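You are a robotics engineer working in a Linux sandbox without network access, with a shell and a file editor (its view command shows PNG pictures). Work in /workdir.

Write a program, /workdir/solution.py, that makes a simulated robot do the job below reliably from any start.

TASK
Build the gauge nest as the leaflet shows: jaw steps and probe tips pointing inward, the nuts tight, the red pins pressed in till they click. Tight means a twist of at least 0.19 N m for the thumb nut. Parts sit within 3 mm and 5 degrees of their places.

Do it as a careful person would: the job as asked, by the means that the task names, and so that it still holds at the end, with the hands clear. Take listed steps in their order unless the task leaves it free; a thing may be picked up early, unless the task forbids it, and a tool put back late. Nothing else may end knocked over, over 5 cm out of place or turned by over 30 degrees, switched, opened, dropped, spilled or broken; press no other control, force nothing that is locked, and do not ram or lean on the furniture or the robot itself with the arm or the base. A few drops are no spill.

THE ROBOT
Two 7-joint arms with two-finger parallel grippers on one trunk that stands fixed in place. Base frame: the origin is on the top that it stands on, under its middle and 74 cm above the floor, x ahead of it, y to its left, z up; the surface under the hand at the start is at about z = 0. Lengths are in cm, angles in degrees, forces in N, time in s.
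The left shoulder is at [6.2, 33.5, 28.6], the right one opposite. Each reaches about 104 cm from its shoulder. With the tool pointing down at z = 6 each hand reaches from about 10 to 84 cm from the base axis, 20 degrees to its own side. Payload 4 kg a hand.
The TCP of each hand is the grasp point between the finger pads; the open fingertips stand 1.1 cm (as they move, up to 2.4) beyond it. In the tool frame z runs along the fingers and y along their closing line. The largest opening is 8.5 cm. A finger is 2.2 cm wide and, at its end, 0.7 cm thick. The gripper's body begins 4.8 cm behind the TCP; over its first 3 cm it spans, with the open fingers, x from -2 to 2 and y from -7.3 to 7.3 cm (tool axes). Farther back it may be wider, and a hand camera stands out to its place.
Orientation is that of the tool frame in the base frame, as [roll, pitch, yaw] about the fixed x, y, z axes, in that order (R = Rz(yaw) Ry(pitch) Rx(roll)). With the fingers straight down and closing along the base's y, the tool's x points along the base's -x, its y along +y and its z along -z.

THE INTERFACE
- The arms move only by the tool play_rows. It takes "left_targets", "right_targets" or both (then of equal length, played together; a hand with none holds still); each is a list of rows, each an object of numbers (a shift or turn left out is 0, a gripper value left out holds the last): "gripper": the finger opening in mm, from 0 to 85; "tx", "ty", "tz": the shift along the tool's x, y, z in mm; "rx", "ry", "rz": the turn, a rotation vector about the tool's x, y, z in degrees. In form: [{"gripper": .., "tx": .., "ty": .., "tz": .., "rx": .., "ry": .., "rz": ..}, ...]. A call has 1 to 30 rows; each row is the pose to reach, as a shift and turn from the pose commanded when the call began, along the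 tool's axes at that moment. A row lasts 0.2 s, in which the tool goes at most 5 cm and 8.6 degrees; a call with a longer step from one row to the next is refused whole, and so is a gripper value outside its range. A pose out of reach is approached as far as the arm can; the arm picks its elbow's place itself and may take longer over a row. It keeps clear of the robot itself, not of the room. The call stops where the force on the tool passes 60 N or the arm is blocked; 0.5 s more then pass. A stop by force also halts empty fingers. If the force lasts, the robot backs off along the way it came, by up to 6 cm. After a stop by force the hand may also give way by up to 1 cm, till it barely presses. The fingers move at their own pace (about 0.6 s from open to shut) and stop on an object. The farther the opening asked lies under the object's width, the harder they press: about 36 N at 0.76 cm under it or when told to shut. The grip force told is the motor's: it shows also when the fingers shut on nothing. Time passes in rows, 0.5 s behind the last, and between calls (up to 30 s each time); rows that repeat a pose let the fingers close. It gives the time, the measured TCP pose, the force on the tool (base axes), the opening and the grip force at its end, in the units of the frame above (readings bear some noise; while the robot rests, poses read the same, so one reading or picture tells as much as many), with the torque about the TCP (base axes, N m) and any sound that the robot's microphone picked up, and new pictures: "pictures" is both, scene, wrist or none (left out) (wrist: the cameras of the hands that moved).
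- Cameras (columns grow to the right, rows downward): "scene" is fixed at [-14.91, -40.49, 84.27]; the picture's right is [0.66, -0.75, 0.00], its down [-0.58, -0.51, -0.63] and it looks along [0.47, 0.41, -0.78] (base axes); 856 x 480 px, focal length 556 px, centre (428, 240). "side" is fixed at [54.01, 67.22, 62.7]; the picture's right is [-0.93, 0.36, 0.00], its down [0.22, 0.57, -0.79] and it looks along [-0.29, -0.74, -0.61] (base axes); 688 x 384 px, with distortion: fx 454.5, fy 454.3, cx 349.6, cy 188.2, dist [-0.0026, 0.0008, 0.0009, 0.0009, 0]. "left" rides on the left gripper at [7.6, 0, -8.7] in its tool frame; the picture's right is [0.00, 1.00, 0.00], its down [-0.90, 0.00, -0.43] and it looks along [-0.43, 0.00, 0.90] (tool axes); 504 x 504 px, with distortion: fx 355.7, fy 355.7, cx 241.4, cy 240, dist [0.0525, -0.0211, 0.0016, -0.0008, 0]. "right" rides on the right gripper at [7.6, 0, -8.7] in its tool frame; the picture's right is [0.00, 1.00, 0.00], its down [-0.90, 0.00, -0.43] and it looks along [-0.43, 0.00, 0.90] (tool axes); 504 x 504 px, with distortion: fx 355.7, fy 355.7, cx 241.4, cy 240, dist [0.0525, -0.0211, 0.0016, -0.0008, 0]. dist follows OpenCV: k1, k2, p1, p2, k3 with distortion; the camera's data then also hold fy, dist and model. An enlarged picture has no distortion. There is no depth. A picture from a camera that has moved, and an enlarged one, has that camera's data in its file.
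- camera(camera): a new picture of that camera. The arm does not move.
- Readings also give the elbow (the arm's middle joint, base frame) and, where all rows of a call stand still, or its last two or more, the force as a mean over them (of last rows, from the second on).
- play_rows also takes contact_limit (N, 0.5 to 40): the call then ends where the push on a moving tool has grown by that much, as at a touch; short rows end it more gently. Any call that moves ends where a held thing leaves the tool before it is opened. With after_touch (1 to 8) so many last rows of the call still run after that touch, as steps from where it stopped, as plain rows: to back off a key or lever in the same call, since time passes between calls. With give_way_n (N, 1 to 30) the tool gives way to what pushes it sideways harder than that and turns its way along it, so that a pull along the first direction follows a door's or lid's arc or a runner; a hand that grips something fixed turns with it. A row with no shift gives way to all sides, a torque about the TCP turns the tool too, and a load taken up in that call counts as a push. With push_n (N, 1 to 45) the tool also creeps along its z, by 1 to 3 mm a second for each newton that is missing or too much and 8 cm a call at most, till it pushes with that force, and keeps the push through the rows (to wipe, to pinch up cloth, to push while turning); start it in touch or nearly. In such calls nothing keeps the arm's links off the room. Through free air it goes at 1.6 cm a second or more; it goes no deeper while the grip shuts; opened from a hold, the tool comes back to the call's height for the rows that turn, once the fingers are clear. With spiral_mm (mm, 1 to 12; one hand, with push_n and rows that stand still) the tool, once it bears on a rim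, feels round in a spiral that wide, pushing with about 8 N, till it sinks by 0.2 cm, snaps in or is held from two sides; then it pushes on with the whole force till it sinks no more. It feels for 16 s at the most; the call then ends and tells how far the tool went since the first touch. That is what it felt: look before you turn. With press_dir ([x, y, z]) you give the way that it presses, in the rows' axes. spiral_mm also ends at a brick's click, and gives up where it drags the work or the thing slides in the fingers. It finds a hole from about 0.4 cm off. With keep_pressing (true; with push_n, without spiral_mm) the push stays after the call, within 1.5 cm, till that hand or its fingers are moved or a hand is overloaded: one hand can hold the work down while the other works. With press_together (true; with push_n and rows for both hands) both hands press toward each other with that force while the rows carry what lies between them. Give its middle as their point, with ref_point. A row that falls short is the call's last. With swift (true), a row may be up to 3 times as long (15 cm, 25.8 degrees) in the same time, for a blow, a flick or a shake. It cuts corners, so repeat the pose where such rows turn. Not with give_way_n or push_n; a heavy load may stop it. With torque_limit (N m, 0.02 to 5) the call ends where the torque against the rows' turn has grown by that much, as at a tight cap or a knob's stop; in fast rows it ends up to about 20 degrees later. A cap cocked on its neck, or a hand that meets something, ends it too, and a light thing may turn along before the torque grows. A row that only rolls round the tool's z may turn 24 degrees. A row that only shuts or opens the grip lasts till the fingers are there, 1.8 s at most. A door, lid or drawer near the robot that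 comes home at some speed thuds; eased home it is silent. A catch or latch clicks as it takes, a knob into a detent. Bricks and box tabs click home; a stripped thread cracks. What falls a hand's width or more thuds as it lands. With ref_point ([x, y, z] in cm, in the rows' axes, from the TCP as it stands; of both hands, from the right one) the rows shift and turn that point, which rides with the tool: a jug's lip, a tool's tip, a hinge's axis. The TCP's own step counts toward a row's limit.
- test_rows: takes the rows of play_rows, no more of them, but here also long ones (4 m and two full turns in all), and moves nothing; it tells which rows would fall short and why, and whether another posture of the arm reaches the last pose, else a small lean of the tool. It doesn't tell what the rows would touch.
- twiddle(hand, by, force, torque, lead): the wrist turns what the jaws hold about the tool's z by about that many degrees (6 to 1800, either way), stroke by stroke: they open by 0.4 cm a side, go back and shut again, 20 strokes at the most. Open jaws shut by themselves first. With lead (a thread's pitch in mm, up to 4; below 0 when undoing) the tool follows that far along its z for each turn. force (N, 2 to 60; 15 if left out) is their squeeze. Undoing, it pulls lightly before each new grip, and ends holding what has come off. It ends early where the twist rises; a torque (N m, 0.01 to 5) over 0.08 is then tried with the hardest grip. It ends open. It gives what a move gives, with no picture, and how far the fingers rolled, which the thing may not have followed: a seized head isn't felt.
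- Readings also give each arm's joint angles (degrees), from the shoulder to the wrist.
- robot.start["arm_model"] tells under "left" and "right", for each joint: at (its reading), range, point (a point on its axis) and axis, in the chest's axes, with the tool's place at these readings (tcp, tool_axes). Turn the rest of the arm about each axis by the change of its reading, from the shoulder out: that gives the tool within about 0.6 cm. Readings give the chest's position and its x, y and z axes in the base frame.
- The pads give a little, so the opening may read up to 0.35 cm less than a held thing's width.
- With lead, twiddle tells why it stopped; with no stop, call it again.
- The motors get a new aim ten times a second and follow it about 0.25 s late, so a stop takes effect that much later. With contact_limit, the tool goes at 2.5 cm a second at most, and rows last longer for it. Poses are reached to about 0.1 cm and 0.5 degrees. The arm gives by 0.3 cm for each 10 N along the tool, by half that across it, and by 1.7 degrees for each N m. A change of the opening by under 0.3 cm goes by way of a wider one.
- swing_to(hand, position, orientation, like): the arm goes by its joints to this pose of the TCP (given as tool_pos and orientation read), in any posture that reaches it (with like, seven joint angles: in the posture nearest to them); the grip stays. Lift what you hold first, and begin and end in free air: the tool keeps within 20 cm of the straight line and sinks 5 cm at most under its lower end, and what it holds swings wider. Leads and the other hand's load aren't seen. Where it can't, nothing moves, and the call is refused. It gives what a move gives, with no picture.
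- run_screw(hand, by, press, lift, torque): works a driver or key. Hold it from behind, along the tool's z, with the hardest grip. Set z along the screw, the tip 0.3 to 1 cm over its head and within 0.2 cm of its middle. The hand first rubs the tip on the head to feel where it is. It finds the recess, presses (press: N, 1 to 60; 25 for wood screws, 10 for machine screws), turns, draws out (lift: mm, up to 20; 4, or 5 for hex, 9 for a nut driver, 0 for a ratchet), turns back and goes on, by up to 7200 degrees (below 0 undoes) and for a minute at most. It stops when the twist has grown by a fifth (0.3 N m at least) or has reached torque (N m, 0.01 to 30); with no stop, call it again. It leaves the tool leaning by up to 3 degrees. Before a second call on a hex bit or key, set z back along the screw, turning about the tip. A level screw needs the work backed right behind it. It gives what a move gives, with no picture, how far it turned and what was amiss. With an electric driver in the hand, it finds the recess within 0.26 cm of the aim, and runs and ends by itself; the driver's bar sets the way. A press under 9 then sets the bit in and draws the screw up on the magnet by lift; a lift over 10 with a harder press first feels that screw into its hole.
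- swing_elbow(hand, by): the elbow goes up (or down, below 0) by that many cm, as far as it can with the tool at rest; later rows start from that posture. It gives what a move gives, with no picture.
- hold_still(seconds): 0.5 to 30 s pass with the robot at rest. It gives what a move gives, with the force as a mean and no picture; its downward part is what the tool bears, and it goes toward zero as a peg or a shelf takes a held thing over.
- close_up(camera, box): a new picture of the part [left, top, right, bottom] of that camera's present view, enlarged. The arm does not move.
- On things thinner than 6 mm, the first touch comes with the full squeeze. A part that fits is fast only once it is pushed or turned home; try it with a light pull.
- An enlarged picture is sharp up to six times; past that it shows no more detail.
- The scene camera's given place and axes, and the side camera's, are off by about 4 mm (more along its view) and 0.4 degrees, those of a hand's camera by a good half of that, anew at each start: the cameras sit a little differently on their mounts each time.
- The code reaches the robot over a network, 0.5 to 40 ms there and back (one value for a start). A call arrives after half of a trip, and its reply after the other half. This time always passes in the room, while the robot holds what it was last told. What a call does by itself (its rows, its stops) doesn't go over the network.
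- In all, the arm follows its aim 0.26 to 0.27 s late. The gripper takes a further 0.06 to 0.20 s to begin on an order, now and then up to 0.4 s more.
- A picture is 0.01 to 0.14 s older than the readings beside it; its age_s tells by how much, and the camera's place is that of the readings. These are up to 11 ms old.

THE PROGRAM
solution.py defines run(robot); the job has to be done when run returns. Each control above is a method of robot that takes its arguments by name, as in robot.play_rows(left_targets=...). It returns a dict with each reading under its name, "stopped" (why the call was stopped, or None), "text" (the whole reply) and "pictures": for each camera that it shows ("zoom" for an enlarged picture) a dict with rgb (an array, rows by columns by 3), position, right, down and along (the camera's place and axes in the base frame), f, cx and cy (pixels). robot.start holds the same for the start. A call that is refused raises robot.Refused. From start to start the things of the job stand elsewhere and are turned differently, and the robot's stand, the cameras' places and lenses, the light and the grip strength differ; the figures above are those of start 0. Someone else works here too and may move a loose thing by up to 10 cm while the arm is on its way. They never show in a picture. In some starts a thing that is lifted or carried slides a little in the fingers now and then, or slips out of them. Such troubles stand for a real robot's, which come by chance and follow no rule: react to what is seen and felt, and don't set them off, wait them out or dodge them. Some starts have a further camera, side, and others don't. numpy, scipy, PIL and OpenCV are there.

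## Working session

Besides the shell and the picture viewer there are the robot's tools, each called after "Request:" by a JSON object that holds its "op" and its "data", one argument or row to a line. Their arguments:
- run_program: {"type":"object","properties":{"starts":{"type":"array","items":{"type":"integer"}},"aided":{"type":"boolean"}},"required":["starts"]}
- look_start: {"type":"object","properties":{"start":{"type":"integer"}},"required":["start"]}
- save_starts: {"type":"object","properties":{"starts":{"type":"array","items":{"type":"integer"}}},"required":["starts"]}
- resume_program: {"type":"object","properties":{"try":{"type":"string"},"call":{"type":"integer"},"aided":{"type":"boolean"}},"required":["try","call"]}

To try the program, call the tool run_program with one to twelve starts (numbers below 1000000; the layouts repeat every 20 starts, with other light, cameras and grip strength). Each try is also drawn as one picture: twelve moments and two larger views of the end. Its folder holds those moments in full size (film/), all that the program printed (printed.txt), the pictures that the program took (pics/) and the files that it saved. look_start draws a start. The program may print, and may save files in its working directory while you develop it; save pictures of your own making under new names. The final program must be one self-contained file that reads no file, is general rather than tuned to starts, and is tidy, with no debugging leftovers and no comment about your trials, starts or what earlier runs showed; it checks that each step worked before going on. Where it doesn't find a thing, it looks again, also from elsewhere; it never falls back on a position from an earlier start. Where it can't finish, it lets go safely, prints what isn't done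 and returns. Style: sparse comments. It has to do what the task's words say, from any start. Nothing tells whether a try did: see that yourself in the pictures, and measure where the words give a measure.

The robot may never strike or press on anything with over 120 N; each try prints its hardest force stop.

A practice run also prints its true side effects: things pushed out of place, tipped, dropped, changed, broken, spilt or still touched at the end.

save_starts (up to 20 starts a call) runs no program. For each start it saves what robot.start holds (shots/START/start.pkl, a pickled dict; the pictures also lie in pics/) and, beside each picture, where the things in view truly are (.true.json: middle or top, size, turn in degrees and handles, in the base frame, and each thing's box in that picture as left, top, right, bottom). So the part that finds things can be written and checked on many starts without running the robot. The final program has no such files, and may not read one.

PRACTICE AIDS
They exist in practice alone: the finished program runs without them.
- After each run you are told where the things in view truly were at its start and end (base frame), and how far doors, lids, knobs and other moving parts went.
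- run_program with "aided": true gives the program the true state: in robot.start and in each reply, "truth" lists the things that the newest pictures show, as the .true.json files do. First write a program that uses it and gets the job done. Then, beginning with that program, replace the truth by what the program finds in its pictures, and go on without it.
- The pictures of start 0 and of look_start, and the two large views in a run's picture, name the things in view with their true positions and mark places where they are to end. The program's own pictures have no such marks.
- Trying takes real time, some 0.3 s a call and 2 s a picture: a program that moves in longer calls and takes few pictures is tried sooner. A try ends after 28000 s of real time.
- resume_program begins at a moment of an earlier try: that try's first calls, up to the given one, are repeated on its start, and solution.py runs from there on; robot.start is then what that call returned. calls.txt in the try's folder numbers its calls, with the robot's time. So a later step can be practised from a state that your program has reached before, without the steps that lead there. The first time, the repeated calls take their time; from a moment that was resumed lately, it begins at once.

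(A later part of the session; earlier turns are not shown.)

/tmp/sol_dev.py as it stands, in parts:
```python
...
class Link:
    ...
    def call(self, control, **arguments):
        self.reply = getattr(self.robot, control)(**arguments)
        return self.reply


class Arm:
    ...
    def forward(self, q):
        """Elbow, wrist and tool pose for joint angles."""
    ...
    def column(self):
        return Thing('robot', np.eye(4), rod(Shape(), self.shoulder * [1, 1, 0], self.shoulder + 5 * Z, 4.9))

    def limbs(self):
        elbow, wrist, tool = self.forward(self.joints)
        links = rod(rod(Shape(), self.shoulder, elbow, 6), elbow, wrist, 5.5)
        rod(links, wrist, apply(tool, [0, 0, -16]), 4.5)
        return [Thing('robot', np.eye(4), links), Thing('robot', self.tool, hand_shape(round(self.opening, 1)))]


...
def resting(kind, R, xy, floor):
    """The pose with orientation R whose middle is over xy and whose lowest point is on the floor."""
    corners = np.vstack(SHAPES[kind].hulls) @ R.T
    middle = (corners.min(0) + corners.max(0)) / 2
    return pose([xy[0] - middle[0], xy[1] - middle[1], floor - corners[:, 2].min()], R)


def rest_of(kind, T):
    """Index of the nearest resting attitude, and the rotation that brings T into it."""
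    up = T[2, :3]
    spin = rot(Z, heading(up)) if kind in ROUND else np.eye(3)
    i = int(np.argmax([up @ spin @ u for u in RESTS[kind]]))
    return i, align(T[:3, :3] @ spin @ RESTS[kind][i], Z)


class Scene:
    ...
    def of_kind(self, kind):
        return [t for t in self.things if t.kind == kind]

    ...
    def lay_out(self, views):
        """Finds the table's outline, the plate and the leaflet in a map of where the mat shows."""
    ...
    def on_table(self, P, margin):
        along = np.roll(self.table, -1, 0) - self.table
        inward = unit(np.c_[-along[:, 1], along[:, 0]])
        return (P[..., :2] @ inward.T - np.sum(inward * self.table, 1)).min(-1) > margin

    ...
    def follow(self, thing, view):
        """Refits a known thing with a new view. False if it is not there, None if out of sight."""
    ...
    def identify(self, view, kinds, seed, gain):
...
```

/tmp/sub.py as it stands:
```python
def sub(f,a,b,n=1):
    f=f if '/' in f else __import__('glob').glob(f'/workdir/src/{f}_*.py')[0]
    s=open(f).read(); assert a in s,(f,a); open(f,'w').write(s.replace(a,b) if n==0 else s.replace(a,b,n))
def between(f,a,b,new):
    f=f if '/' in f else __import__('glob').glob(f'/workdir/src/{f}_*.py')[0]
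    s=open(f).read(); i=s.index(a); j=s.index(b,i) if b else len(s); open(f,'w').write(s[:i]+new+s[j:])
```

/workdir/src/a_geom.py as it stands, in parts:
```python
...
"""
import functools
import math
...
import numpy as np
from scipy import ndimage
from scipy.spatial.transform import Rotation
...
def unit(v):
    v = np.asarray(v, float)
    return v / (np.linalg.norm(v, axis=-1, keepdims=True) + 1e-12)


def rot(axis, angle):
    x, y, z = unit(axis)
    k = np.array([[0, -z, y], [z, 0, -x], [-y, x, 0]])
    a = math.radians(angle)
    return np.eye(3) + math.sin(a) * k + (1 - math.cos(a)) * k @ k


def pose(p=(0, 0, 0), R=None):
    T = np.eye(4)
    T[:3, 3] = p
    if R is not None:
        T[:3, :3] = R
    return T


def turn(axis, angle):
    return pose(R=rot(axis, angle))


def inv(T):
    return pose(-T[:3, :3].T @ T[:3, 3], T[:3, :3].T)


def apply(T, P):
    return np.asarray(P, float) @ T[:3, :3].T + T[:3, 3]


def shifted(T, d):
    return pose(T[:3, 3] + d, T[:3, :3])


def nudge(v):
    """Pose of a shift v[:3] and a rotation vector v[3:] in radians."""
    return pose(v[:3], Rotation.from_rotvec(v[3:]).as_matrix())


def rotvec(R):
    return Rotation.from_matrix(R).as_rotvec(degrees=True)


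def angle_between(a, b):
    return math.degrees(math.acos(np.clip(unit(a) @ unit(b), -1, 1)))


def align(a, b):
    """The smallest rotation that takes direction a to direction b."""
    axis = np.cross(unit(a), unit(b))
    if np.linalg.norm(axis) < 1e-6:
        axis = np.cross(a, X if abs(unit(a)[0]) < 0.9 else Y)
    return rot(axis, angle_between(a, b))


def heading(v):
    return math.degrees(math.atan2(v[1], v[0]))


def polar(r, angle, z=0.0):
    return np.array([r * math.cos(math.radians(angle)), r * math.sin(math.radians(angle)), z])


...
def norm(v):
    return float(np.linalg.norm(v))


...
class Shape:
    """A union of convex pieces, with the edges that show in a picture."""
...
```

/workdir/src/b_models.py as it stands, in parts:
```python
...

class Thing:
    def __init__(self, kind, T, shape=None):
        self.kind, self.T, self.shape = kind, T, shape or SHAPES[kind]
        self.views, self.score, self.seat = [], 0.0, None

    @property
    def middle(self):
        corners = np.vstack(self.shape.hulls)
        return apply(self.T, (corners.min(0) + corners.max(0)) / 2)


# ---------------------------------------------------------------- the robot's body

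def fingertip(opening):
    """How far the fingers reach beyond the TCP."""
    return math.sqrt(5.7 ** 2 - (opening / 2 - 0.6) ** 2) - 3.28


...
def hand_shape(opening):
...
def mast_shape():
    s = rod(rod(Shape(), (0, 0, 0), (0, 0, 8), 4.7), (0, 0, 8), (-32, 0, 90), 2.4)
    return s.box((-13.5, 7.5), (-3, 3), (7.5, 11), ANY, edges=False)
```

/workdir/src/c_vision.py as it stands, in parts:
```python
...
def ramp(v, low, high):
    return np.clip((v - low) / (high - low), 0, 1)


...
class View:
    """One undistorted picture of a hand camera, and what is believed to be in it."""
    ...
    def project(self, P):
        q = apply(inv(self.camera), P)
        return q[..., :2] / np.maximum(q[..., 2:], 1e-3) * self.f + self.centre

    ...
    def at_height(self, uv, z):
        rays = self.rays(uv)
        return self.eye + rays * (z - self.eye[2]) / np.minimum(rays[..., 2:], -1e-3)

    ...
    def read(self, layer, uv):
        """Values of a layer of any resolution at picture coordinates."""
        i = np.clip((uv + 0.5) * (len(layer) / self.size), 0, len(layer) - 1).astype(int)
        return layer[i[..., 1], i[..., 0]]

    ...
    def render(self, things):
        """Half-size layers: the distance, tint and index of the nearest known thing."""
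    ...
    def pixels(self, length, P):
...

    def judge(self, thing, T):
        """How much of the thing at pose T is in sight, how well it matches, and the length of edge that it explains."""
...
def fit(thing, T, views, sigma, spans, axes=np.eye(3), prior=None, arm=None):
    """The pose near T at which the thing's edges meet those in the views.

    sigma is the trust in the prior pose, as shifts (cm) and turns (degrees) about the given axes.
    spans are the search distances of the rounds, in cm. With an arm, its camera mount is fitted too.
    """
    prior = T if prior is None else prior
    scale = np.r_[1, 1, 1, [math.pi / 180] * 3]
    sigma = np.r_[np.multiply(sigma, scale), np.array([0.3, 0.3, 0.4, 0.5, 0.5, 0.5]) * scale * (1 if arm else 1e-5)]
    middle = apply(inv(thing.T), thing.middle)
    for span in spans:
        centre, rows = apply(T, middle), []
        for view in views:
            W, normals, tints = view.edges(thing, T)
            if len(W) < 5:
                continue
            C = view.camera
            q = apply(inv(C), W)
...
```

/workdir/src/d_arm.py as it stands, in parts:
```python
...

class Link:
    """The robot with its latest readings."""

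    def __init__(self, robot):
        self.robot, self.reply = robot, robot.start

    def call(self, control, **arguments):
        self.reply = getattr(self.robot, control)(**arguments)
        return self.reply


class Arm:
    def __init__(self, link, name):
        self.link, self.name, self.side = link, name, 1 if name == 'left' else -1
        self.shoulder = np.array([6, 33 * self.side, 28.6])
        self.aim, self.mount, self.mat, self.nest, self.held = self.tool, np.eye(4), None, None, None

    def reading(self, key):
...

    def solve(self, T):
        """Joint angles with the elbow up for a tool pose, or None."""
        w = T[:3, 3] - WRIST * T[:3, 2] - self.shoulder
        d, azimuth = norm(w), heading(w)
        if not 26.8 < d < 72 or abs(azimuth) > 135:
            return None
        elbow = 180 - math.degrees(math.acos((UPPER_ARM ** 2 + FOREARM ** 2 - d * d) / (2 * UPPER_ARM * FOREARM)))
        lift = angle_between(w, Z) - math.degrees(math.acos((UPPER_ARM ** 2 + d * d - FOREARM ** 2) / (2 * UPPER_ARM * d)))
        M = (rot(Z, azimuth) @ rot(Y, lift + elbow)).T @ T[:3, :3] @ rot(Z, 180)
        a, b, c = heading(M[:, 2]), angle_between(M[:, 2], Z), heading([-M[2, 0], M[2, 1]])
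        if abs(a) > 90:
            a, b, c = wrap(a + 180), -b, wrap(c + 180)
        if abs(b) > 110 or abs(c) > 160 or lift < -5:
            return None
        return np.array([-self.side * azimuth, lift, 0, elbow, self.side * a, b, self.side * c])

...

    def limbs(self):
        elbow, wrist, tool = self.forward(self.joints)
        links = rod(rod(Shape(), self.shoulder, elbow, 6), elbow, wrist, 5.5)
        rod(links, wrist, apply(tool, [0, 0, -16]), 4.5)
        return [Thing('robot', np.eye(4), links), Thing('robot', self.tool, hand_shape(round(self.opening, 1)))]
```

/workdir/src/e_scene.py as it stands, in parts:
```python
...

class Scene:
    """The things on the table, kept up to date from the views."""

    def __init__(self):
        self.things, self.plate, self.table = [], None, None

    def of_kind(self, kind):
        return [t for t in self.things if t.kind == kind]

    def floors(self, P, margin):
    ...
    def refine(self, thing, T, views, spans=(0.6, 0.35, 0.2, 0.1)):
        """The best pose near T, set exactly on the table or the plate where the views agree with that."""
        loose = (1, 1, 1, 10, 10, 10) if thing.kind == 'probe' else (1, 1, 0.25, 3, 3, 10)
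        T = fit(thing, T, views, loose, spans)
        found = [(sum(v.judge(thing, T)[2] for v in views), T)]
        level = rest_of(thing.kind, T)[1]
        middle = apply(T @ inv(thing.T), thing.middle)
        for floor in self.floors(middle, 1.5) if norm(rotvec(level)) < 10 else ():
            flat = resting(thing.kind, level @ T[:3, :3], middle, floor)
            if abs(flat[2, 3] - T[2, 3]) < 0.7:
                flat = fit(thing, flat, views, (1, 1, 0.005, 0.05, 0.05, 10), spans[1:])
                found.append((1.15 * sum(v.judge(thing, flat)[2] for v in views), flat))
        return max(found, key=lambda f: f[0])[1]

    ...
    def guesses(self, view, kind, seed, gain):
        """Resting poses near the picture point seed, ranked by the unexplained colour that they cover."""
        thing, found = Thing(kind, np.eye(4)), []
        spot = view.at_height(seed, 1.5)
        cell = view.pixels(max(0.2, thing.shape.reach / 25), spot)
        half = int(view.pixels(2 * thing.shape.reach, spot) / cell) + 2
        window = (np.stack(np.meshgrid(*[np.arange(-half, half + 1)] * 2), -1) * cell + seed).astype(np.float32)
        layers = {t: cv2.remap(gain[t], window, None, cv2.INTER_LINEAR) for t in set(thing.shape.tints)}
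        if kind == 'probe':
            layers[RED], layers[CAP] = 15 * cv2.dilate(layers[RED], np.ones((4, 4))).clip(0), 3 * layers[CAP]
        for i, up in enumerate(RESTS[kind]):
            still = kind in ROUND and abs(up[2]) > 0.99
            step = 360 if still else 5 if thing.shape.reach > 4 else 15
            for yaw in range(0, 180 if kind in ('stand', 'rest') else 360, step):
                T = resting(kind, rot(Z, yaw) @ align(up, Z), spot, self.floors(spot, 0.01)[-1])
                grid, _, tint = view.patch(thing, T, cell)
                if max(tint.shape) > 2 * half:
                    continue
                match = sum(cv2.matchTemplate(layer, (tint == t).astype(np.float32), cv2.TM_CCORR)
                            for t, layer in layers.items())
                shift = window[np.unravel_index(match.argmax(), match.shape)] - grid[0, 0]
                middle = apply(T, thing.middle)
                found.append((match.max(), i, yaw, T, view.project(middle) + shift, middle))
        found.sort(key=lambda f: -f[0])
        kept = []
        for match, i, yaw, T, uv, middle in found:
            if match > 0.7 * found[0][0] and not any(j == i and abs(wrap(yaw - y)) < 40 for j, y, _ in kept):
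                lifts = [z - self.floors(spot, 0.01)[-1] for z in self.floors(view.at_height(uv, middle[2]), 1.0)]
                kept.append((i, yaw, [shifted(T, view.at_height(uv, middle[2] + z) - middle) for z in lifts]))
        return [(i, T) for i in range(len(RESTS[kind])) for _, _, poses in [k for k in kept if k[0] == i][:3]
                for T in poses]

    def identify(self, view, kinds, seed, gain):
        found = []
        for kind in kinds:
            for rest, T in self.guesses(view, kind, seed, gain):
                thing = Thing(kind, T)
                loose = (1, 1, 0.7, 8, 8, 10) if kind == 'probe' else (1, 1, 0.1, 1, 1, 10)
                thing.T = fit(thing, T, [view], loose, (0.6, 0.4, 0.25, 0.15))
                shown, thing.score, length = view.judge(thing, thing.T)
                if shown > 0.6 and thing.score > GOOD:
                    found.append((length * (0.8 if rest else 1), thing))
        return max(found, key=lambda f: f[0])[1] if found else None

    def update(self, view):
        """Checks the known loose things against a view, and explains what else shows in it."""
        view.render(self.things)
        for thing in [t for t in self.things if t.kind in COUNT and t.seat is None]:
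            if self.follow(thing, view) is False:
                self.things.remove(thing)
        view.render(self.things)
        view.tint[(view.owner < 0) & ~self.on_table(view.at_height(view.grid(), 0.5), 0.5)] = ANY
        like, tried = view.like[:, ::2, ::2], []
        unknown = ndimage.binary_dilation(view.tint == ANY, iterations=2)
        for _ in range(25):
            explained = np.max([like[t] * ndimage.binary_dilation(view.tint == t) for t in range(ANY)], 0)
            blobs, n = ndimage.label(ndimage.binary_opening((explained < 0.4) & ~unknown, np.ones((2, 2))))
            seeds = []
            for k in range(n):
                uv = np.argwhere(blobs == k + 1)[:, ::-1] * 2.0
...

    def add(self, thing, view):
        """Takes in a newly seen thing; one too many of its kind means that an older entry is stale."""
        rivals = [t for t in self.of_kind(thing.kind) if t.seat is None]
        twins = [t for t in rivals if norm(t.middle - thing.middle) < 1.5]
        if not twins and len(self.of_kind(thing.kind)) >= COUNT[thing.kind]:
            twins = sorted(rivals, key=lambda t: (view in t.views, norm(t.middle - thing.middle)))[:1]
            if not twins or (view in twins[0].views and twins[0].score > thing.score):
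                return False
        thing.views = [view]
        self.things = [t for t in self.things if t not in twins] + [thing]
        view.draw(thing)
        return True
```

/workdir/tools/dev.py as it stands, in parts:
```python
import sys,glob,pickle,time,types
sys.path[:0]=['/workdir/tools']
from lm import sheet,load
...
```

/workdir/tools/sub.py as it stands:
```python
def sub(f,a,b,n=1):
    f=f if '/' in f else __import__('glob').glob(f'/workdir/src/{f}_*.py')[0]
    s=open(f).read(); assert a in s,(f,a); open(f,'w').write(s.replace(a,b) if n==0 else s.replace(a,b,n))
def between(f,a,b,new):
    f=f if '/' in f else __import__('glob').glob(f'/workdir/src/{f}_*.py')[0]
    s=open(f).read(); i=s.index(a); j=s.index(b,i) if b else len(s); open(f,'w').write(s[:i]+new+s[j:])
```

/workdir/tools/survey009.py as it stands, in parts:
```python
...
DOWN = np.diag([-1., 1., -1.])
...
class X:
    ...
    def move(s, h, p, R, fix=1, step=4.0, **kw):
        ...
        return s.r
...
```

```bash
cd /workdir; python3 - <<'E'
import sys; sys.path.insert(0,'/workdir/tools')
from sub import *
sub('d','''class Link:
''','''class Trouble(Exception):
    """A step went wrong; looking again and retrying may mend it."""


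class Slipped(Trouble):
    pass


class Link:
''')
sub('d','''        self.reply = getattr(self.robot, control)(**arguments)
        return self.reply
''','''        try:
            reply = getattr(self.robot, control)(**arguments)
        except self.robot.Refused as refusal:
            raise Trouble(f'{control} was refused: {refusal}')
        if 'left_tool_pos' in reply:
            self.reply = reply
        return reply
''')
sub('d','''        self.aim, self.mount, self.mat, self.nest, self.held = self.tool, np.eye(4), None, None, None
''','''        self.aim, self.mount, self.mat, self.nest = self.tool, np.eye(4), None, None
        self.held, self.hold, self.width = None, None, 0.0
        self.home = self.facing((34, 44 if self.side > 0 else -38, 30), -60 * self.side, 10)
''')
sub('d','''    def solve(self, T):
''','''    def facing(self, p, roll, tilt):
        """A downward tool pose at p. At roll 0 the camera is on the far side; tilt turns it to look straight down."""
        return pose(p, rot(Z, heading(p - self.shoulder) + 180 + roll) @ DOWN @ rot(Y, tilt))

    def solve(self, T):
''')
between('d','    def limbs(self):',None,'''    def limbs(self, q, opening):
        elbow, wrist, tool = self.forward(q)
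        links = rod(rod(Shape(), self.shoulder, elbow, 6), elbow, wrist, 5.5)
        rod(links, wrist, apply(tool, [0, 0, -16]), 4.5)
        return [Thing('robot', np.eye(4), links), Thing('robot', tool, hand_shape(round(opening, 1)))]

    def body(self):
        links, hand = self.limbs(self.joints, self.opening)
        hand.T = self.tool
        return [links, hand, self.column()]

    def envelope(self, q, opening):
        """Points of the hand and arm, each with the room that it needs around it."""
        elbow, wrist, tool = self.forward(q)
        hand = hand_shape(round(opening, 1)).points
        joints = [(2 * self.shoulder + elbow) / 3, elbow, wrist, apply(tool, [0, 0, -19])]
        spine = np.vstack([np.linspace(a, b, 7) for a, b in zip(joints, joints[1:])])
        slack = np.clip(0.1 * (fingertip(opening) - hand[:, 2] - 1.5), 0, 0.8)
        return np.vstack([apply(tool, hand), spine]), np.r_[slack, np.full(len(spine), 5.5)]

    def moved(self, reply, target):
        """Books a finished move, and notices a lost load."""
        self.aim = self.tool if reply['stopped'] or target is None else target
        if self.held and (self.opening < self.width - 0.6 or 'left the' in (reply['stopped'] or '')):
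            raise Slipped(f'the {self.held.kind} slipped out')
        return reply

    def play(self, rows, target, **options):
        return self.moved(self.link.call('play_rows', **{f'{self.name}_targets': rows}, **options), target)

    def rows(self, poses):
        steps = [inv(self.aim) @ T for T in poses]
        return [dict(zip(('tx', 'ty', 'tz', 'rx', 'ry', 'rz'), np.r_[10 * D[:3, 3], rotvec(D[:3, :3])].tolist()))
                for D in steps]

    def line(self, T, step=3.0, **options):
        """A straight move. True if it got there."""
        D = inv(self.aim) @ T
        shift, spin = D[:3, 3], np.radians(rotvec(D[:3, :3]))
        n = int(np.clip(math.ceil(max(norm(shift) / step, norm(spin) / 0.12)), 1, 30))
        reply = self.play(self.rows([self.aim @ nudge(np.r_[shift, spin] * (k + 1) / n) for k in range(n)]), T, **options)
        if norm(self.tool[:3, 3] - T[:3, 3]) > 0.6:
            self.aim = self.tool
            return False
        return not reply['stopped']

    def rise(self, height, step=3.0):
        return self.line(shifted(self.aim, height * Z), step)

    def swing(self, T):
        orientation = Rotation.from_matrix(T[:3, :3]).as_euler('xyz', True)
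        reply = self.link.call('swing_to', hand=self.name, position=T[:3, 3].tolist(),
                               orientation=orientation.tolist(), like=self.solve(T).tolist())
        if self.moved(reply, T)['stopped'] or norm(self.tool[:3, 3] - T[:3, 3]) > 1:
            self.aim = self.tool
            raise Trouble(f'the {self.name} arm did not get through')

    def fingers(self, opening):
        self.play([{'gripper': float(np.clip(10 * opening, 0, 85))}], self.aim)

    def push(self, force, rows=8, **options):
        """Presses straight down."""
        return self.play([{'tz': 0}] * rows, None, push_n=force, press_dir=(-self.aim[2, :3]).tolist(), **options)
''')
E
cat > src/f_plan.py <<'E'


# ---------------------------------------------------------------- grasps and places

Grip = collections.namedtuple('Grip', 'point axis width depths cost')
Grasp = collections.namedtuple('Grasp', 'arm tool width opening')
Seat = collections.namedtuple('Seat', 'kind index')

# Where the pads go, the line on which they close (None: across a round part), and how far the tips pass the point.
GRIPS = dict(
    cone=[Grip((0, 0, 4.6), None, 2.6, (0.8, 0.4, 0.1), 0), Grip((0, 0, 1.5), None, 5.4, (0.9, 0.4), 2)],
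    jaw=[Grip((x, 0, 1.3), Y, 1.98, (0.45, 0.8, 0.15), cost) for x, cost in ((-0.5, 0), (0.2, 0.6), (-1.3, 0.6))]
    + [Grip((-0.5, 0, 0.8), Y, 1.98, (0.7, 0.3), 1.5), Grip((0, 0, 0.55), X, 4.76, (0.6, 0.25, 0), 2),
       Grip((-0.5, 0, 0.9), Z, 1.8, (0.6,), 2)],
    nut=[Grip((0, 0, 1.2), None, 2.42, (0.6, 0.3, 0.9, 0.05), 0)],
    probe=[Grip((0, 0, z), None, 1.2, (0.45, 0.3), cost) for z, cost in ((0.9, 0), (0.3, 0.3), (1.6, 0.6), (2.4, 1.5))]
    + [Grip((0, 0, -1.1), None, 1.67, (0.45, 0.3), 1.5), Grip((0, 0, -2.6), None, 1.2, (0.4,), 2)],
    pin=[Grip((0, 0, 2.4), None, 1.49, (0.5, 0.25, 0.05), 0), Grip((0, 0, 1.52), None, 2.2, (0.55, 0.25), 2)])
# How many regrasps part each resting attitude from the usual one.
REGRASPS = dict(cone=[0, 2, 1], jaw=[0, 1, 1, 2, 1], nut=[0, 2, 1], probe=[0], pin=[0, 1.2, 1, 2])
SEATS = [Seat(kind, i) for kind in ('cone', 'jaw', 'nut', 'probe', 'pin') for i in range(COUNT[kind])]


def seat_pose(seat):
    """A part's place on the plate."""
    cradle, stud = turn(Z, 120 * seat.index), turn(Z, 120 * seat.index + 60) @ pose([STUD_RADIUS, 0, PLATE_TOP])
    return dict(cone=pose([0, 0, PLATE_TOP]), jaw=stud @ turn(Z, 180) @ pose([-JAW_HOLE, 0, 0]),
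                nut=stud @ pose([0, 0, 1.8]), probe=cradle @ pose([8.535, 0, 3.48]) @ turn(Y, -90),
                pin=cradle @ pose([11.07, 1.25, 2.78]))[seat.kind]


def lean(T):
    return angle_between(T[:3, 2], -Z)


def spins(kind, hold, T):
    """The poses that put a part where T does, with a round part turned so that the fingers close level."""
    if kind not in ROUND:
        return [T]
    if abs(T[2, 2]) > 0.99:
        return [T @ turn(Z, a) for a in range(0, 360, 15)]
    a = heading(np.cross(Z, T[:3, 2]) @ T[:3, :3]) - heading(hold[1, :3])
    return [T @ turn(Z, a), T @ turn(Z, a + 180)]


def strain(q):
    """Cost of a posture close to a joint limit or to a stretched wrist."""
    return float(ramp(abs(q[5]), 22, 4) * 2 + ramp(abs(q[6]), 120, 160) + ramp(q[3], 130, 141) + ramp(q[3], 45, 22)
                 + ramp(abs(q[5]), 95, 110))


def travel(a, b):
    return float(np.abs(a - b).max()) / 200


class Planner:
    def __init__(self, scene, arms):
        self.scene, self.arms, self.failed = scene, arms, []
        self.mast = Thing('robot', np.eye(4), mast_shape())
        self.fixed = {arm: [self.mast, arm.column(), other.column()] + other.limbs(other.solve(other.home), 8.5)
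                      for arm, other in (arms, arms[::-1])}

    @staticmethod
    def gaps(P, slack, things):
        out = []
        for thing in things:
            local = apply(inv(thing.T), P)
            near = np.linalg.norm(local, axis=1) - slack < thing.shape.reach + 1.5
            if near.any():
                out += thing.shape.gaps(local[near], slack[near], 1.5)
        return out

    def crowding(self, arm, q, opening, skip=None, load=None, margin=0.06):
        """Cost of what comes close to the arm and its load in a posture; infinite on a touch."""
        P, slack = arm.envelope(q, opening)
        if load is not None:
            P, slack = np.vstack([P, load]), np.r_[slack, np.zeros(len(load))]
        gaps = self.gaps(P, slack, self.fixed[arm] + [t for t in self.scene.things if t is not skip])
        gaps.append((P[:, 2] - slack).min() - 0.1)
        if self.scene.table is not None:
            low, high = self.scene.table.min(0) - [12, 3], self.scene.table.max(0) + [-2, 3]
            gaps.append((np.minimum(P[:, :2] - low, high - P[:, :2]).min(1) - slack).min())
        return math.inf if min(gaps) < margin else float(np.exp(-np.array(gaps) / 0.3).sum())

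    def clear_way(self, arm, a, b):
        steps = 2 + int(np.abs(a - b).max() / 4)
        for q in np.linspace(a, b, steps + 1)[1:-1]:
            load = apply(arm.forward(q)[2] @ arm.hold, arm.held.shape.points[::3]) if arm.held else None
            if self.crowding(arm, q, arm.opening, arm.held, load, 0.8) == math.inf:
                return False
        return True

    def vantage(self, arm, point, distance, rolls=range(-150, 151, 30), tilts=(12, 0, 24, -12, 36, -24)):
        """The handiest tool pose from which the camera looks at a point, or None."""
        found = []
        for roll in rolls:
            for k, tilt in enumerate(tilts):
                T = arm.facing(point, roll, tilt)
                T = shifted(T, -T[:3, :3] @ (LENS + distance * SIGHT))
                q = arm.solve(T)
                if q is not None:
                    found.append((0.2 * k + strain(q) + travel(q, arm.joints), q, T))
        return next((T for _, q, T in sorted(found, key=lambda f: f[0])
                     if self.crowding(arm, q, 8.5, margin=1.4) < math.inf), None)

    def spots(self, arm, part):
        """A few free places on the table that both this arm and the right one reach well."""
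        P = np.stack(np.meshgrid(np.arange(10, 60, 2.0), np.arange(-45, 50, 2.0), [0.0]), -1).reshape(-1, 3)
        P = P[self.scene.on_table(P, 10)]
        taken = np.vstack([apply(t.T, t.shape.points[::2])[:, :2] for t in self.scene.things if t is not part])
        room = np.minimum(cKDTree(taken).query(P[:, :2])[0] - (3 if part.kind == 'probe' else 1),
                          np.linalg.norm(P, axis=1) - 14)
        worth = np.minimum(room, 6) - 0.03 * np.linalg.norm(P - part.middle, axis=1)
        worth -= 9 * (np.linalg.norm(P - self.scene.plate.T[:3, 3], axis=1) < PLATE_RADIUS + 4)
        worth -= 9 * (apply(inv(self.scene.of_kind('leaflet')[0].T), P)[:, 1] > -3)
        for a in (arm, self.arms[1]):
            worth -= 0.4 * np.maximum(abs(np.linalg.norm((P - a.shoulder)[:, :2], axis=1) - 47) - 13, 0)
        chosen = []
        for i in np.argsort(-worth):
            if room[i] > 2.5 and all(norm(P[i] - p) > 7 for p, _ in chosen):
                chosen.append((P[i], 0.5 * (worth.max() - worth[i])))
        return chosen[:2]

    def goals(self, arm, part, seats, regrasps):
        """Where a part may go, as (cost, pose, seat): its seats, or else the table in a no worse attitude."""
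        nest = self.scene.plate.T if arm.nest is None else arm.nest
        loose = [t for t in self.scene.things if t.kind in COUNT and t.seat is None and t is not part]
        out, P = [], part.shape.points
        for seat in seats:
            T = nest @ seat_pose(seat)
            if min(self.gaps(apply(T, P), np.zeros(len(P)), loose), default=1) > 0.1:
                out.append((0.0, T, seat))
        for spot, cost in self.spots(arm, part):
            for up, steps in zip(RESTS[part.kind], REGRASPS[part.kind]):
                for yaw in range(0, 360, 360 if part.kind in ROUND and abs(up[2]) > 0.99 else 30):
                    if steps < regrasps or steps == 0:
                        T = resting(part.kind, rot(Z, yaw) @ align(up, Z), spot, 0)
                        out.append((4.0 * bool(seats) + 6 * steps + cost, T, None))
        return out

    def placement(self, arm, part, hold, width, goals, start, bound=math.inf):
        """The cheapest (cost, part pose, seat) among the goals for a part held so."""
        found, best = [], (bound, None, None)
        for cost, goal, seat in goals:
            for T in spins(part.kind, hold, goal) if cost < bound else ():
                tool = T @ inv(hold)
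                q = arm.solve(tool) if tool[2, 2] < -0.45 else None
                if q is not None and arm.solve(shifted(tool, 7 * Z)) is not None:
                    tilt = (lean(tool) / (22 if seat else 45)) ** 2
                    found.append((cost + tilt + strain(q) + self.shunned(tool) + (travel(q, start) if start is not None else 0),
                                  q, T, seat))
        for cost, q, T, seat in sorted(found, key=lambda f: f[0]):
            if cost >= best[0]:
                break
            cost += self.crowding(arm, q, width + 0.5, part, margin=0.02)
            if cost < best[0]:
                best = cost, T, seat
        return best

    def shunned(self, tool):
        return 1.5 * sum(norm(tool[:3, 3] - T[:3, 3]) < 2 and norm(rotvec(tool[:3, :3].T @ T[:3, :3])) < 20
                         for T in self.failed)

    def approaches(self, part):
        """All ways to take a part, as (cost, tool pose, width, class of the hold)."""
        R = part.T[:3, :3]
        for n, grip in enumerate(GRIPS[part.kind]):
            if grip.axis is None:
                level = heading(np.cross(Z, R[:, 2]) @ R)
                lines = [R @ polar(1, level + a) for a in range(0, 360, 15)]
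            else:
                lines = [R @ grip.axis, -R @ grip.axis]
            for y in (y for y in lines if abs(y[2]) < 0.55):
                down = unit(y * y[2] - Z)
                for tilt in (0, 12, -12, 24, -24, 35, -35, 45, -45, 56, -56):
                    z = rot(y, tilt) @ down
                    for k, depth in enumerate(grip.depths):
                        p = apply(part.T, grip.point) - z * (fingertip(grip.width) - depth)
                        tool = pose(p, np.c_[np.cross(y, z), y, z])
                        cost = grip.cost + 0.25 * k + 1.5 * (depth < 0.2) + 3 * abs(y[2]) + (tilt / 35) ** 2
                        own = tool[:3, [0, 2]].T @ R[:, 2:] if grip.axis is None else tool[:3, :3].T @ R
                        yield cost, tool, grip.width, (n, k, *np.rint(8 * own).ravel())

    def grasp(self, part, seats, arms):
        """The best way to take a part, judged together with putting it where it has to go."""
        found, onward, best = [], {}, (30.0, None)
        for cost, tool, width, kind in self.approaches(part):
            for arm in arms:
                q = arm.solve(tool)
                if q is not None:
                    found.append((cost + strain(q) + travel(q, arm.joints) + self.shunned(tool), arm, q, tool, width, kind))
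        regrasps = REGRASPS[part.kind][rest_of(part.kind, part.T)[0]]
        goals = {arm: self.goals(arm, part, seats, regrasps) for arm in arms}
        for cost, arm, q, tool, width, kind in sorted(found, key=lambda f: f[0]):
            if cost + min((c for c in onward.values() if c < 3), default=0) * 0.5 >= best[0]:
                break
            cost += onward.get((arm, kind), 0)
            hand = apply(tool, hand_shape(round(width + 0.16, 2)).points)
            if cost >= best[0] or hand[:, 2].min() < 0.16 or arm.solve(shifted(tool, 7 * Z)) is None:
                continue
            if min(self.gaps(hand, np.zeros(len(hand)), [part]), default=1) < 0.05:
                continue
            near, opening = min((self.crowding(arm, q, width + extra, part) + dear, width + extra)
                                for extra, dear in ((1.5, 0), (0.9, 0.4), (0.5, 1.2)))
            cost += near
            if cost < best[0] and (arm, kind) not in onward:
                onward[arm, kind] = self.placement(arm, part, inv(tool) @ part.T, width, goals[arm], None, best[0])[0]
                cost += onward[arm, kind]
            if cost < best[0]:
                best = cost, Grasp(arm, tool, width, opening)
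        return best[1]
E
sed -i 's/^import functools$/import collections\nimport functools/; s/^from scipy import ndimage$/from scipy import ndimage\nfrom scipy.spatial import cKDTree/' src/a_geom.py
cat > src/g_job.py <<'E'


# ---------------------------------------------------------------- the job

# Height above its seat at which a part can first touch the plate's fittings.
ENTRY = dict(cone=2.0, jaw=3.1, nut=1.3, probe=1.15, pin=1.35)
NUT_START, NUT_TORQUE, THREAD_LEAD = 0.82, 0.28, 1.0
# Tool position, roll and tilt of the first look round, and of a closer search.
SURVEY = dict(left=[((36, 42, 30), 0, 10), ((34, 12, 30), -60, 10), ((22, 4, 28), 0, 5)],
              right=[((40, -16, 32), 0, 15), ((24, -8, 28), 0, -8), ((34, -34, 30), 20, 0)])


class Cell:
    def __init__(self, robot):
        self.link = Link(robot)
        self.arms = self.left, self.right = Arm(self.link, 'left'), Arm(self.link, 'right')
        self.scene = Scene()
        self.planner = Planner(self.scene, self.arms)
        self.setbacks = collections.Counter()

    # ------------------------------------------------------------ moving and looking

    def go(self, arm, T):
        """Takes an arm through free air to a pose, with the other arm out of the way."""
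        other = self.arms[arm is self.left]
        if T is not arm.home and other.aim is not other.home:
            self.go(other, other.home)
        q = arm.solve(T)
        if q is None:
            raise Trouble('a pose is out of reach')
        if norm(T[:3, 3] - arm.aim[:3, 3]) < 4 and np.abs(q - arm.joints).max() < 20:
            return arm.swing(T)
        for rise in (0, 3, 6, 10, 15, 22, 30):
            level = min(arm.aim[2, 3], T[2, 3]) + rise
            up, over = (shifted(E, max(0, level - E[2, 3]) * Z) for E in (arm.aim, T))
            climb = up[2, 3] > arm.aim[2, 3] + 0.1
            a, b = arm.solve(up) if climb else arm.joints, arm.solve(over)
            if a is not None and b is not None and self.planner.clear_way(arm, a, b):
                if climb:
                    arm.line(up)
                if level > T[2, 3] + 0.1:
                    arm.swing(over)
                return arm.swing(T)
        raise Trouble(f'no free way for the {arm.name} arm')

    def look(self, arm, point=None, radius=0.0):
        """The whole view of a hand's camera, or an enlarged part of it around a point."""
        box = [0, 0, 504, 504]
        if point is not None:
            q = apply(inv(arm.tool), point) - LENS
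            depth = max(q @ SIGHT, 5)
            half = np.clip(355.7 * radius / depth, 50, 252)
            u, v = np.clip([241.4, 240] + 355.7 * np.array([q[1], q @ np.cross(SIGHT, Y)]) / depth, half, 504 - half)
            box = [float(b) for b in (u - half, v - half, u + half, v + half)]
        picture = self.link.call('close_up', camera=arm.name, box=box)['pictures']['zoom']
        view = View(picture, arm, [self.planner.mast] + self.left.body() + self.right.body())
        view.render(self.scene.things)
        return view

    def look_at(self, arm, part):
        return self.look(arm, part.middle, part.size + 1.3)

    def survey(self):
        views = []
        for arm in self.arms[::-1]:
            arm.line(shifted(arm.aim, [min(0, 42 - arm.aim[0, 3]), 0, max(0, 31 - arm.aim[2, 3])]))
        for arm in self.arms:
            for p, roll, tilt in SURVEY[arm.name]:
                self.go(arm, arm.facing(np.array(p, float), roll, tilt))
                views.append(self.look(arm))
        if not self.scene.lay_out(views):
            raise Trouble('the base plate is not in sight')
        for arm in self.arms[::-1]:
            views += self.calibrate(arm, [v for v in views if v.arm is arm])
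        for view in views:
            self.scene.update(view)

    def calibrate(self, arm, earlier):
        """Fits the plate's pose and the camera's true mount to views of the plate from all sides."""
        plate, views = self.scene.plate, []
        for roll, distance in ((-125, 21), (-45, 27), (35, 21), (125, 25)):
            T = self.planner.vantage(arm, plate.T[:3, 3], distance, (roll, roll - 20, roll + 20))
            if T is not None:
                self.go(arm, T)
                views.append(self.look(arm))
        T = plate.T
        for spans in ((0.8, 0.6, 0.4, 0.3), (0.2, 0.15, 0.1, 0.1)):
            for view in earlier + views:
                view.render(self.scene.things)
            T = plate.T = fit(plate, T, earlier + views, (1, 1, 0.005, 0.02, 0.02, 3), spans, arm=arm)
        if len(views) < 2 or np.median([v.judge(plate, T)[1] for v in views]) < GOOD:
            raise Trouble(f'the {arm.name} camera does not make out the plate')
        arm.nest = T
        return views

    def scan(self, point, distance=30):
        """Looks over the table around a point, with whichever arm sees it."""
        for arm in sorted(self.arms, key=lambda a: (a.aim is a.home) * 15 + abs(norm((point - a.shoulder)[:2]) - 40)):
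            T = self.planner.vantage(arm, point, distance)
            if T is not None:
                self.go(arm, T)
                if arm.opening < 8:
                    arm.fingers(8.5)
                return self.scene.update(self.look(arm))

    def search(self, kind):
        """Goes over the table, nearest to the last sighting first, until a loose part of the kind shows."""
        start = self.scene.last_seen.get(kind, self.scene.plate.T[:3, 3]) * [1, 1, 0]
        grid = [np.array([x, y, 0.0]) for x in (8, 24, 40, 56) for y in range(-54, 60, 18)]
        grid = sorted((p for p in grid if self.scene.on_table(p, 2)), key=lambda p: norm(p - start))
        for point in [start] + grid:
            self.scan(point, 26)
            if self.loose(kind):
                return
        raise Trouble(f'no loose {kind} is to be seen')

    def loose(self, kind=None):
        return [t for t in self.scene.things if t.seat is None and (t.kind == kind if kind else t.kind in GRIPS)]

    # ------------------------------------------------------------ taking a part

    def approach(self, part, seats):
        """Brings a hand over the part and measures it there. None if the part has gone."""
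        grasp = self.planner.grasp(part, seats, self.arms)
        for _ in range(4):
            if grasp is None:
                raise Trouble(f'no way to take the {part.kind}')
            arm, tool = grasp.arm, grasp.tool
            hovers = [shifted(tool, up * Z - back * tool[:3, 2]) for up, back in ((6, 6), (8, 2), (7, 0))]
            hover = next((T for T in hovers if arm.solve(T) is not None
                          and self.planner.crowding(arm, arm.solve(T), 8.5) < math.inf), hovers[-1])
            self.go(arm, hover)
            if arm.opening < 5:
                arm.fingers(6)
            self.scene.update(self.look(arm))
            if part not in self.scene.things or not self.scene.examine(part, self.look_at(arm, part)):
                return None
            grasp = self.planner.grasp(part, seats, [arm]) or self.planner.grasp(part, seats, self.arms)
            if grasp and grasp.arm is arm and norm(rotvec(grasp.tool[:3, :3].T @ tool[:3, :3])) < 35 \
                    and norm(grasp.tool[:3, 3] - tool[:3, 3]) < 2.5:
                return grasp
        return None

    def pick(self, part, seats):
        """Takes a part and returns the arm that holds it, or None if the part has gone."""
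        grasp = self.approach(part, seats)
        if grasp is None:
            return None
        arm, tool, before = grasp.arm, grasp.tool, part.T
        arm.fingers(grasp.opening)
        there = arm.line(shifted(tool, 2.3 * Z))
        if there and (not self.scene.follow(part, self.look_at(arm, part)) or norm(part.T[:3, 3] - before[:3, 3]) > 0.8):
            arm.rise(6)
            return None
        tool = nearest(part.kind, part.T, before) @ inv(before) @ tool
        if not (there and arm.line(tool, 0.5, contact_limit=6)) and norm(arm.tool[:3, 3] - tool[:3, 3]) > 0.3:
            self.planner.failed.append(tool)
            arm.rise(7)
            raise Trouble(f'the fingers did not get down to the {part.kind}')
        hold = inv(tool) @ part.T
        hold[[0, 2], 3] = (inv(arm.tool) @ part.T)[[0, 2], 3]
        arm.fingers(0)
        if not -0.4 < arm.opening - grasp.width < 0.25:
            self.planner.failed.append(tool)
            arm.fingers(grasp.opening)
            arm.rise(7)
            raise Trouble(f'the fingers did not close on the {part.kind}')
        self.scene.things.remove(part)
        arm.held, arm.hold, arm.width = part, hold, grasp.width
        arm.rise(1.5, 0.5)
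        arm.rise(5.5)
        return arm

    def measure_hold(self, arm):
        """Sees how the part sits between the pads. False if it cannot be made out."""
        part, tool = arm.held, arm.tool
        part.T = expected = tool @ arm.hold
        view = self.look_at(arm, part)
        axes, spans = tool[:3, :3], (0.3, 0.2, 0.12, 0.08, 0.05)
        T = fit(part, expected, [view], (0.2, 0.02, 0.05, 0.4, 2, 0.4), spans, axes)
        _, score, length = view.judge(part, T)
        if score < 0.55 or norm(T[:3, 3] - expected[:3, 3]) > 0.2:
            pads = tool @ pose([0, 0, fingertip(arm.width) - 0.5])
            starts = [pads @ pose([x, 0, z]) @ turn(Y, a) @ inv(pads) @ expected
                      for x in (-0.6, 0, 0.6) for z in (-0.4, 0, 0.4) for a in (-14, 0, 14)]
            for start in starts:
                slid = fit(part, start, [view], (0.5, 0.02, 0.4, 0.4, 10, 0.4), (0.5,) + spans, axes, expected)
                verdict = view.judge(part, slid)
                if verdict[2] > max(length, 0) * 1.03:
                    T, (_, score, length) = slid, verdict
        if score > GOOD:
            arm.hold = inv(tool) @ T
        return score > GOOD

    # ------------------------------------------------------------ putting a part down

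    def deliver(self, arm, seats):
        """Puts the held part into a seat, or down on the table if that cannot be done from this grip."""
        part = arm.held
        regrasps = REGRASPS[part.kind][rest_of(part.kind, part.T)[0]]
        for attempt in range(7):
            goals = self.planner.goals(arm, part, seats if attempt < 5 else [], regrasps + (attempt > 1))
            _, goal, seat = self.planner.placement(arm, part, arm.hold, arm.width, goals, arm.joints)
            if goal is None:
                break
            entry = ENTRY[part.kind] if seat else 0.5
            self.go(arm, shifted(goal @ inv(arm.hold), (entry + 1.2) * Z))
            planned = arm.hold
            if not self.measure_hold(arm) and seat:
                continue
            goal = nearest(part.kind, goal, arm.tool @ arm.hold)
            tool = goal @ inv(arm.hold)
            q = arm.solve(tool)
            if q is None or norm(rotvec(planned[:3, :3].T @ arm.hold[:3, :3])) > 12 \
                    or self.planner.crowding(arm, q, arm.width + 0.3, part, margin=-0.1) == math.inf:
                continue
            if self.insert(arm, tool, seat, attempt > 0) if seat else self.set_down(arm, tool):
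                return self.release(arm, goal, seat)
        raise Trouble(f'no place for the {part.kind}')

    def set_down(self, arm, tool):
        arm.line(shifted(tool, 0.5 * Z))
        arm.line(shifted(tool, -0.12 * Z), 0.06, contact_limit=1.5)
        return True

    def insert(self, arm, tool, seat, feel):
        """Lowers the held part into its seat. True if it went all the way."""
        entry, stop = ENTRY[seat.kind], NUT_START if seat.kind == 'nut' else 0.0
        above = shifted(tool, (entry + 0.25) * Z)
        arm.line(above)
        for _ in range(2):
            miss = (above[:3, 3] - arm.tool[:3, 3]) * [1, 1, 0]
            if norm(miss) > 0.06:
                arm.line(shifted(arm.aim, 0.7 * miss))
        if arm.line(shifted(arm.aim, -0.6 * Z), 0.1, contact_limit=4):
            arm.line(shifted(tool, (stop - 0.2) * Z), 0.16, contact_limit=6)
        height = arm.tool[2, 3] - tool[2, 3]
        if height > entry - 0.3 and feel:
            arm.push(8, 2, spiral_mm=3)
            if arm.tool[2, 3] - tool[2, 3] < entry - 0.3:
                arm.line(shifted(arm.aim, (tool[2, 3] + stop - 0.2 - arm.aim[2, 3]) * Z), 0.16, contact_limit=6)
            height = arm.tool[2, 3] - tool[2, 3]
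        if seat.kind == 'pin' and height < entry - 0.4:
            arm.push(20)
            return True
        if height < stop + 0.25:
            return True
        arm.line(shifted(arm.aim, (entry + 1.0 - height) * Z), 0.6)
        return False

    def release(self, arm, goal, seat):
        part, arm.held = arm.held, None
        part.T, part.views, part.seat = goal, [], seat
        self.scene.things.append(part)
        arm.fingers(arm.width + 0.6)
        if seat and part.kind == 'nut':
            arm = self.tighten(arm, part)
        arm.rise(2, 0.7)
        arm.rise(6)
        if seat:
            self.confirm(arm, part)

    # ------------------------------------------------------------ making parts fast

    def over(self, arm, point, opening, part, sweep=0):
        """An arm and an upright tool pose at a point, clear for a roll of sweep degrees either way."""
        found = []
        for a in self.arms:
            for roll in range(-150, 151, 15):
                T = a.facing(apply(a.nest @ inv(arm.nest), point), roll, 0)
                qs = [a.solve(T @ turn(Z, r)) for r in range(-sweep, sweep + 1, 20)]
                if all(q is not None for q in qs):
                    cost = sum(strain(q) + self.planner.crowding(a, q, opening, part) for q in qs) / len(qs)
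                    found.append((cost + travel(a.solve(T), a.joints), a, T))
        cost, a, T = min(found, key=lambda f: f[0], default=(math.inf, None, None))
        if cost == math.inf:
            raise Trouble(f'no room over the {part.kind}')
        return a, T

    def tighten(self, arm, nut):
        """Runs a nut down its stud until the twist rises. Returns the arm that did it."""
        tip = apply(arm.nest @ seat_pose(nut.seat), [0, 0, 1.4])
        worker, T = self.over(arm, tip + fingertip(2.42) * Z, 3.4, nut, 80)
        arm.fingers(3.6)
        if worker is not arm or norm(rotvec(T[:3, :3].T @ arm.aim[:3, :3])) > 10:
            arm.rise(5)
            self.go(worker, shifted(T, 4 * Z))
            worker.fingers(3.6)
        worker.line(T, 0.5, contact_limit=8)
        for _ in range(6):
            reply = self.link.call('twiddle', hand=worker.name, by=1800, force=15, torque=NUT_TORQUE, lead=THREAD_LEAD)
            worker.aim = worker.tool
            if 'rose to the torque' in reply['text']:
                break
        return worker

    def confirm(self, arm, part):
        """Checks by eye that a part sits in its seat; one that does not counts as loose again."""
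        goal = arm.nest @ seat_pose(part.seat)
        view = self.look_at(arm, part)
        T = fit(part, part.T, [view], (0.3, 0.3, 0.1, 3, 3, 3), (0.4, 0.25, 0.15, 0.1))
        goal = nearest(part.kind, goal, T)
        if view.judge(part, T)[1] > GOOD and norm(T[:3, 3] - goal[:3, 3]) < 0.28 \
                and norm(rotvec(T[:3, :3] @ goal[:3, :3].T)) < 4.5:
            return True
        part.seat, part.T = None, T
        raise Trouble(f'the {part.kind} is not in its seat')

    # ------------------------------------------------------------ the order of work

    def open_seats(self):
        taken = [t.seat for t in self.scene.things]
        return [seat for seat in SEATS if seat not in taken]

    def in_the_way(self, part):
        seats = [Thing(s.kind, self.scene.plate.T @ seat_pose(s)) for s in self.open_seats()]
        P = apply(part.T, part.shape.points)
        return min(self.planner.gaps(P, np.full(len(P), 1.0), seats), default=2) < 1.0

    def step(self):
        """Moves one part: out of the way of the work, or into its seat."""
        kind = self.open_seats()[0].kind
        seats = [seat for seat in self.open_seats() if seat.kind == kind]
        if not self.loose(kind):
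            self.search(kind)
        blocking = [t for t in self.loose() if self.in_the_way(t)]
        busy = min(self.arms, key=lambda a: a.aim is a.home)
        part = min(blocking + self.loose(kind), key=lambda t: 60 * self.setbacks[t] - 100 * (t in blocking)
                   - 50 * (t.kind != kind) + norm(t.middle - busy.shoulder) / 3)
        seats = seats if part.kind == kind else []
        self.setbacks[part] += 1
        arm = self.pick(part, seats)
        if arm:
            self.deliver(arm, seats)
            self.setbacks[part] -= 1

    def recover(self):
        """After a mishap: frees the hands and sees what lies under them."""
        for arm in self.arms:
            if arm.held:
                part, arm.held = arm.held, None
                self.scene.last_seen[part.kind] = arm.tool[:3, 3]
                if arm.opening > 0.5:
                    arm.line(shifted(arm.aim, -arm.aim[2, 3] * Z), 0.6, contact_limit=4)
                arm.fingers(arm.width + 1)
            if arm.aim[2, 3] < 14:
                arm.rise(14 - arm.aim[2, 3])
            if arm.aim is not arm.home:
                self.scan(arm.tool[:3, 3] * [1, 1, 0])

    def build(self):
        self.survey()
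        mishap = None
        for _ in range(60):
            try:
                if mishap:
                    print(f'Trying again: {mishap}')
                    self.recover()
                mishap = None
                if not self.open_seats():
                    return
                self.step()
            except Trouble as trouble:
                mishap = trouble

    def withdraw(self):
        for arm in sorted(self.arms, key=lambda a: a.aim is a.home):
            if arm.aim is not arm.home:
                self.go(arm, arm.home)


def run(robot):
    cell = Cell(robot)
    try:
        cell.build()
        cell.withdraw()
    except Trouble as trouble:
        print(f'Stopped: {trouble}')
    missing = cell.open_seats()
    print('Not done: ' + ', '.join(f'{s.kind} {s.index + 1}' for s in missing) if missing else 'The gauge nest is built.')
E
python3 - <<'E'
import sys; sys.path.insert(0,'/workdir/tools')
from sub import *
between('b','class Thing:','# ---------------------------------------------------------------- the robot','''class Thing:
    def __init__(self, kind, T, shape=None):
        self.kind, self.T, self.shape = kind, T, shape or SHAPES[kind]
        self.views, self.score, self.seat = [], 0.0, None
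        corners = np.vstack(self.shape.hulls)
        self.centre, self.size = (corners.min(0) + corners.max(0)) / 2, np.ptp(corners, axis=0).max() / 2

    @property
    def middle(self):
        return apply(self.T, self.centre)


''')
sub('c','middle = apply(inv(thing.T), thing.middle)','middle = thing.centre')
sub('e','middle = apply(T @ inv(thing.T), thing.middle)','middle = apply(T, thing.centre)')
sub('e','middle = apply(T, thing.middle)','middle = apply(T, thing.centre)')
sub('e','''class Scene:
''','''def nearest(kind, T, like):
    """The pose that puts a part where T does and is turned most like the other pose."""
    return pose(T[:3, 3], align(like[:3, 2], T[:3, 2]) @ like[:3, :3]) if kind in ROUND else T


class Scene:
''')
sub('e','self.things, self.plate, self.table = [], None, None','self.things, self.plate, self.table, self.last_seen = [], None, None, {}')
sub('e','''                self.things.remove(thing)
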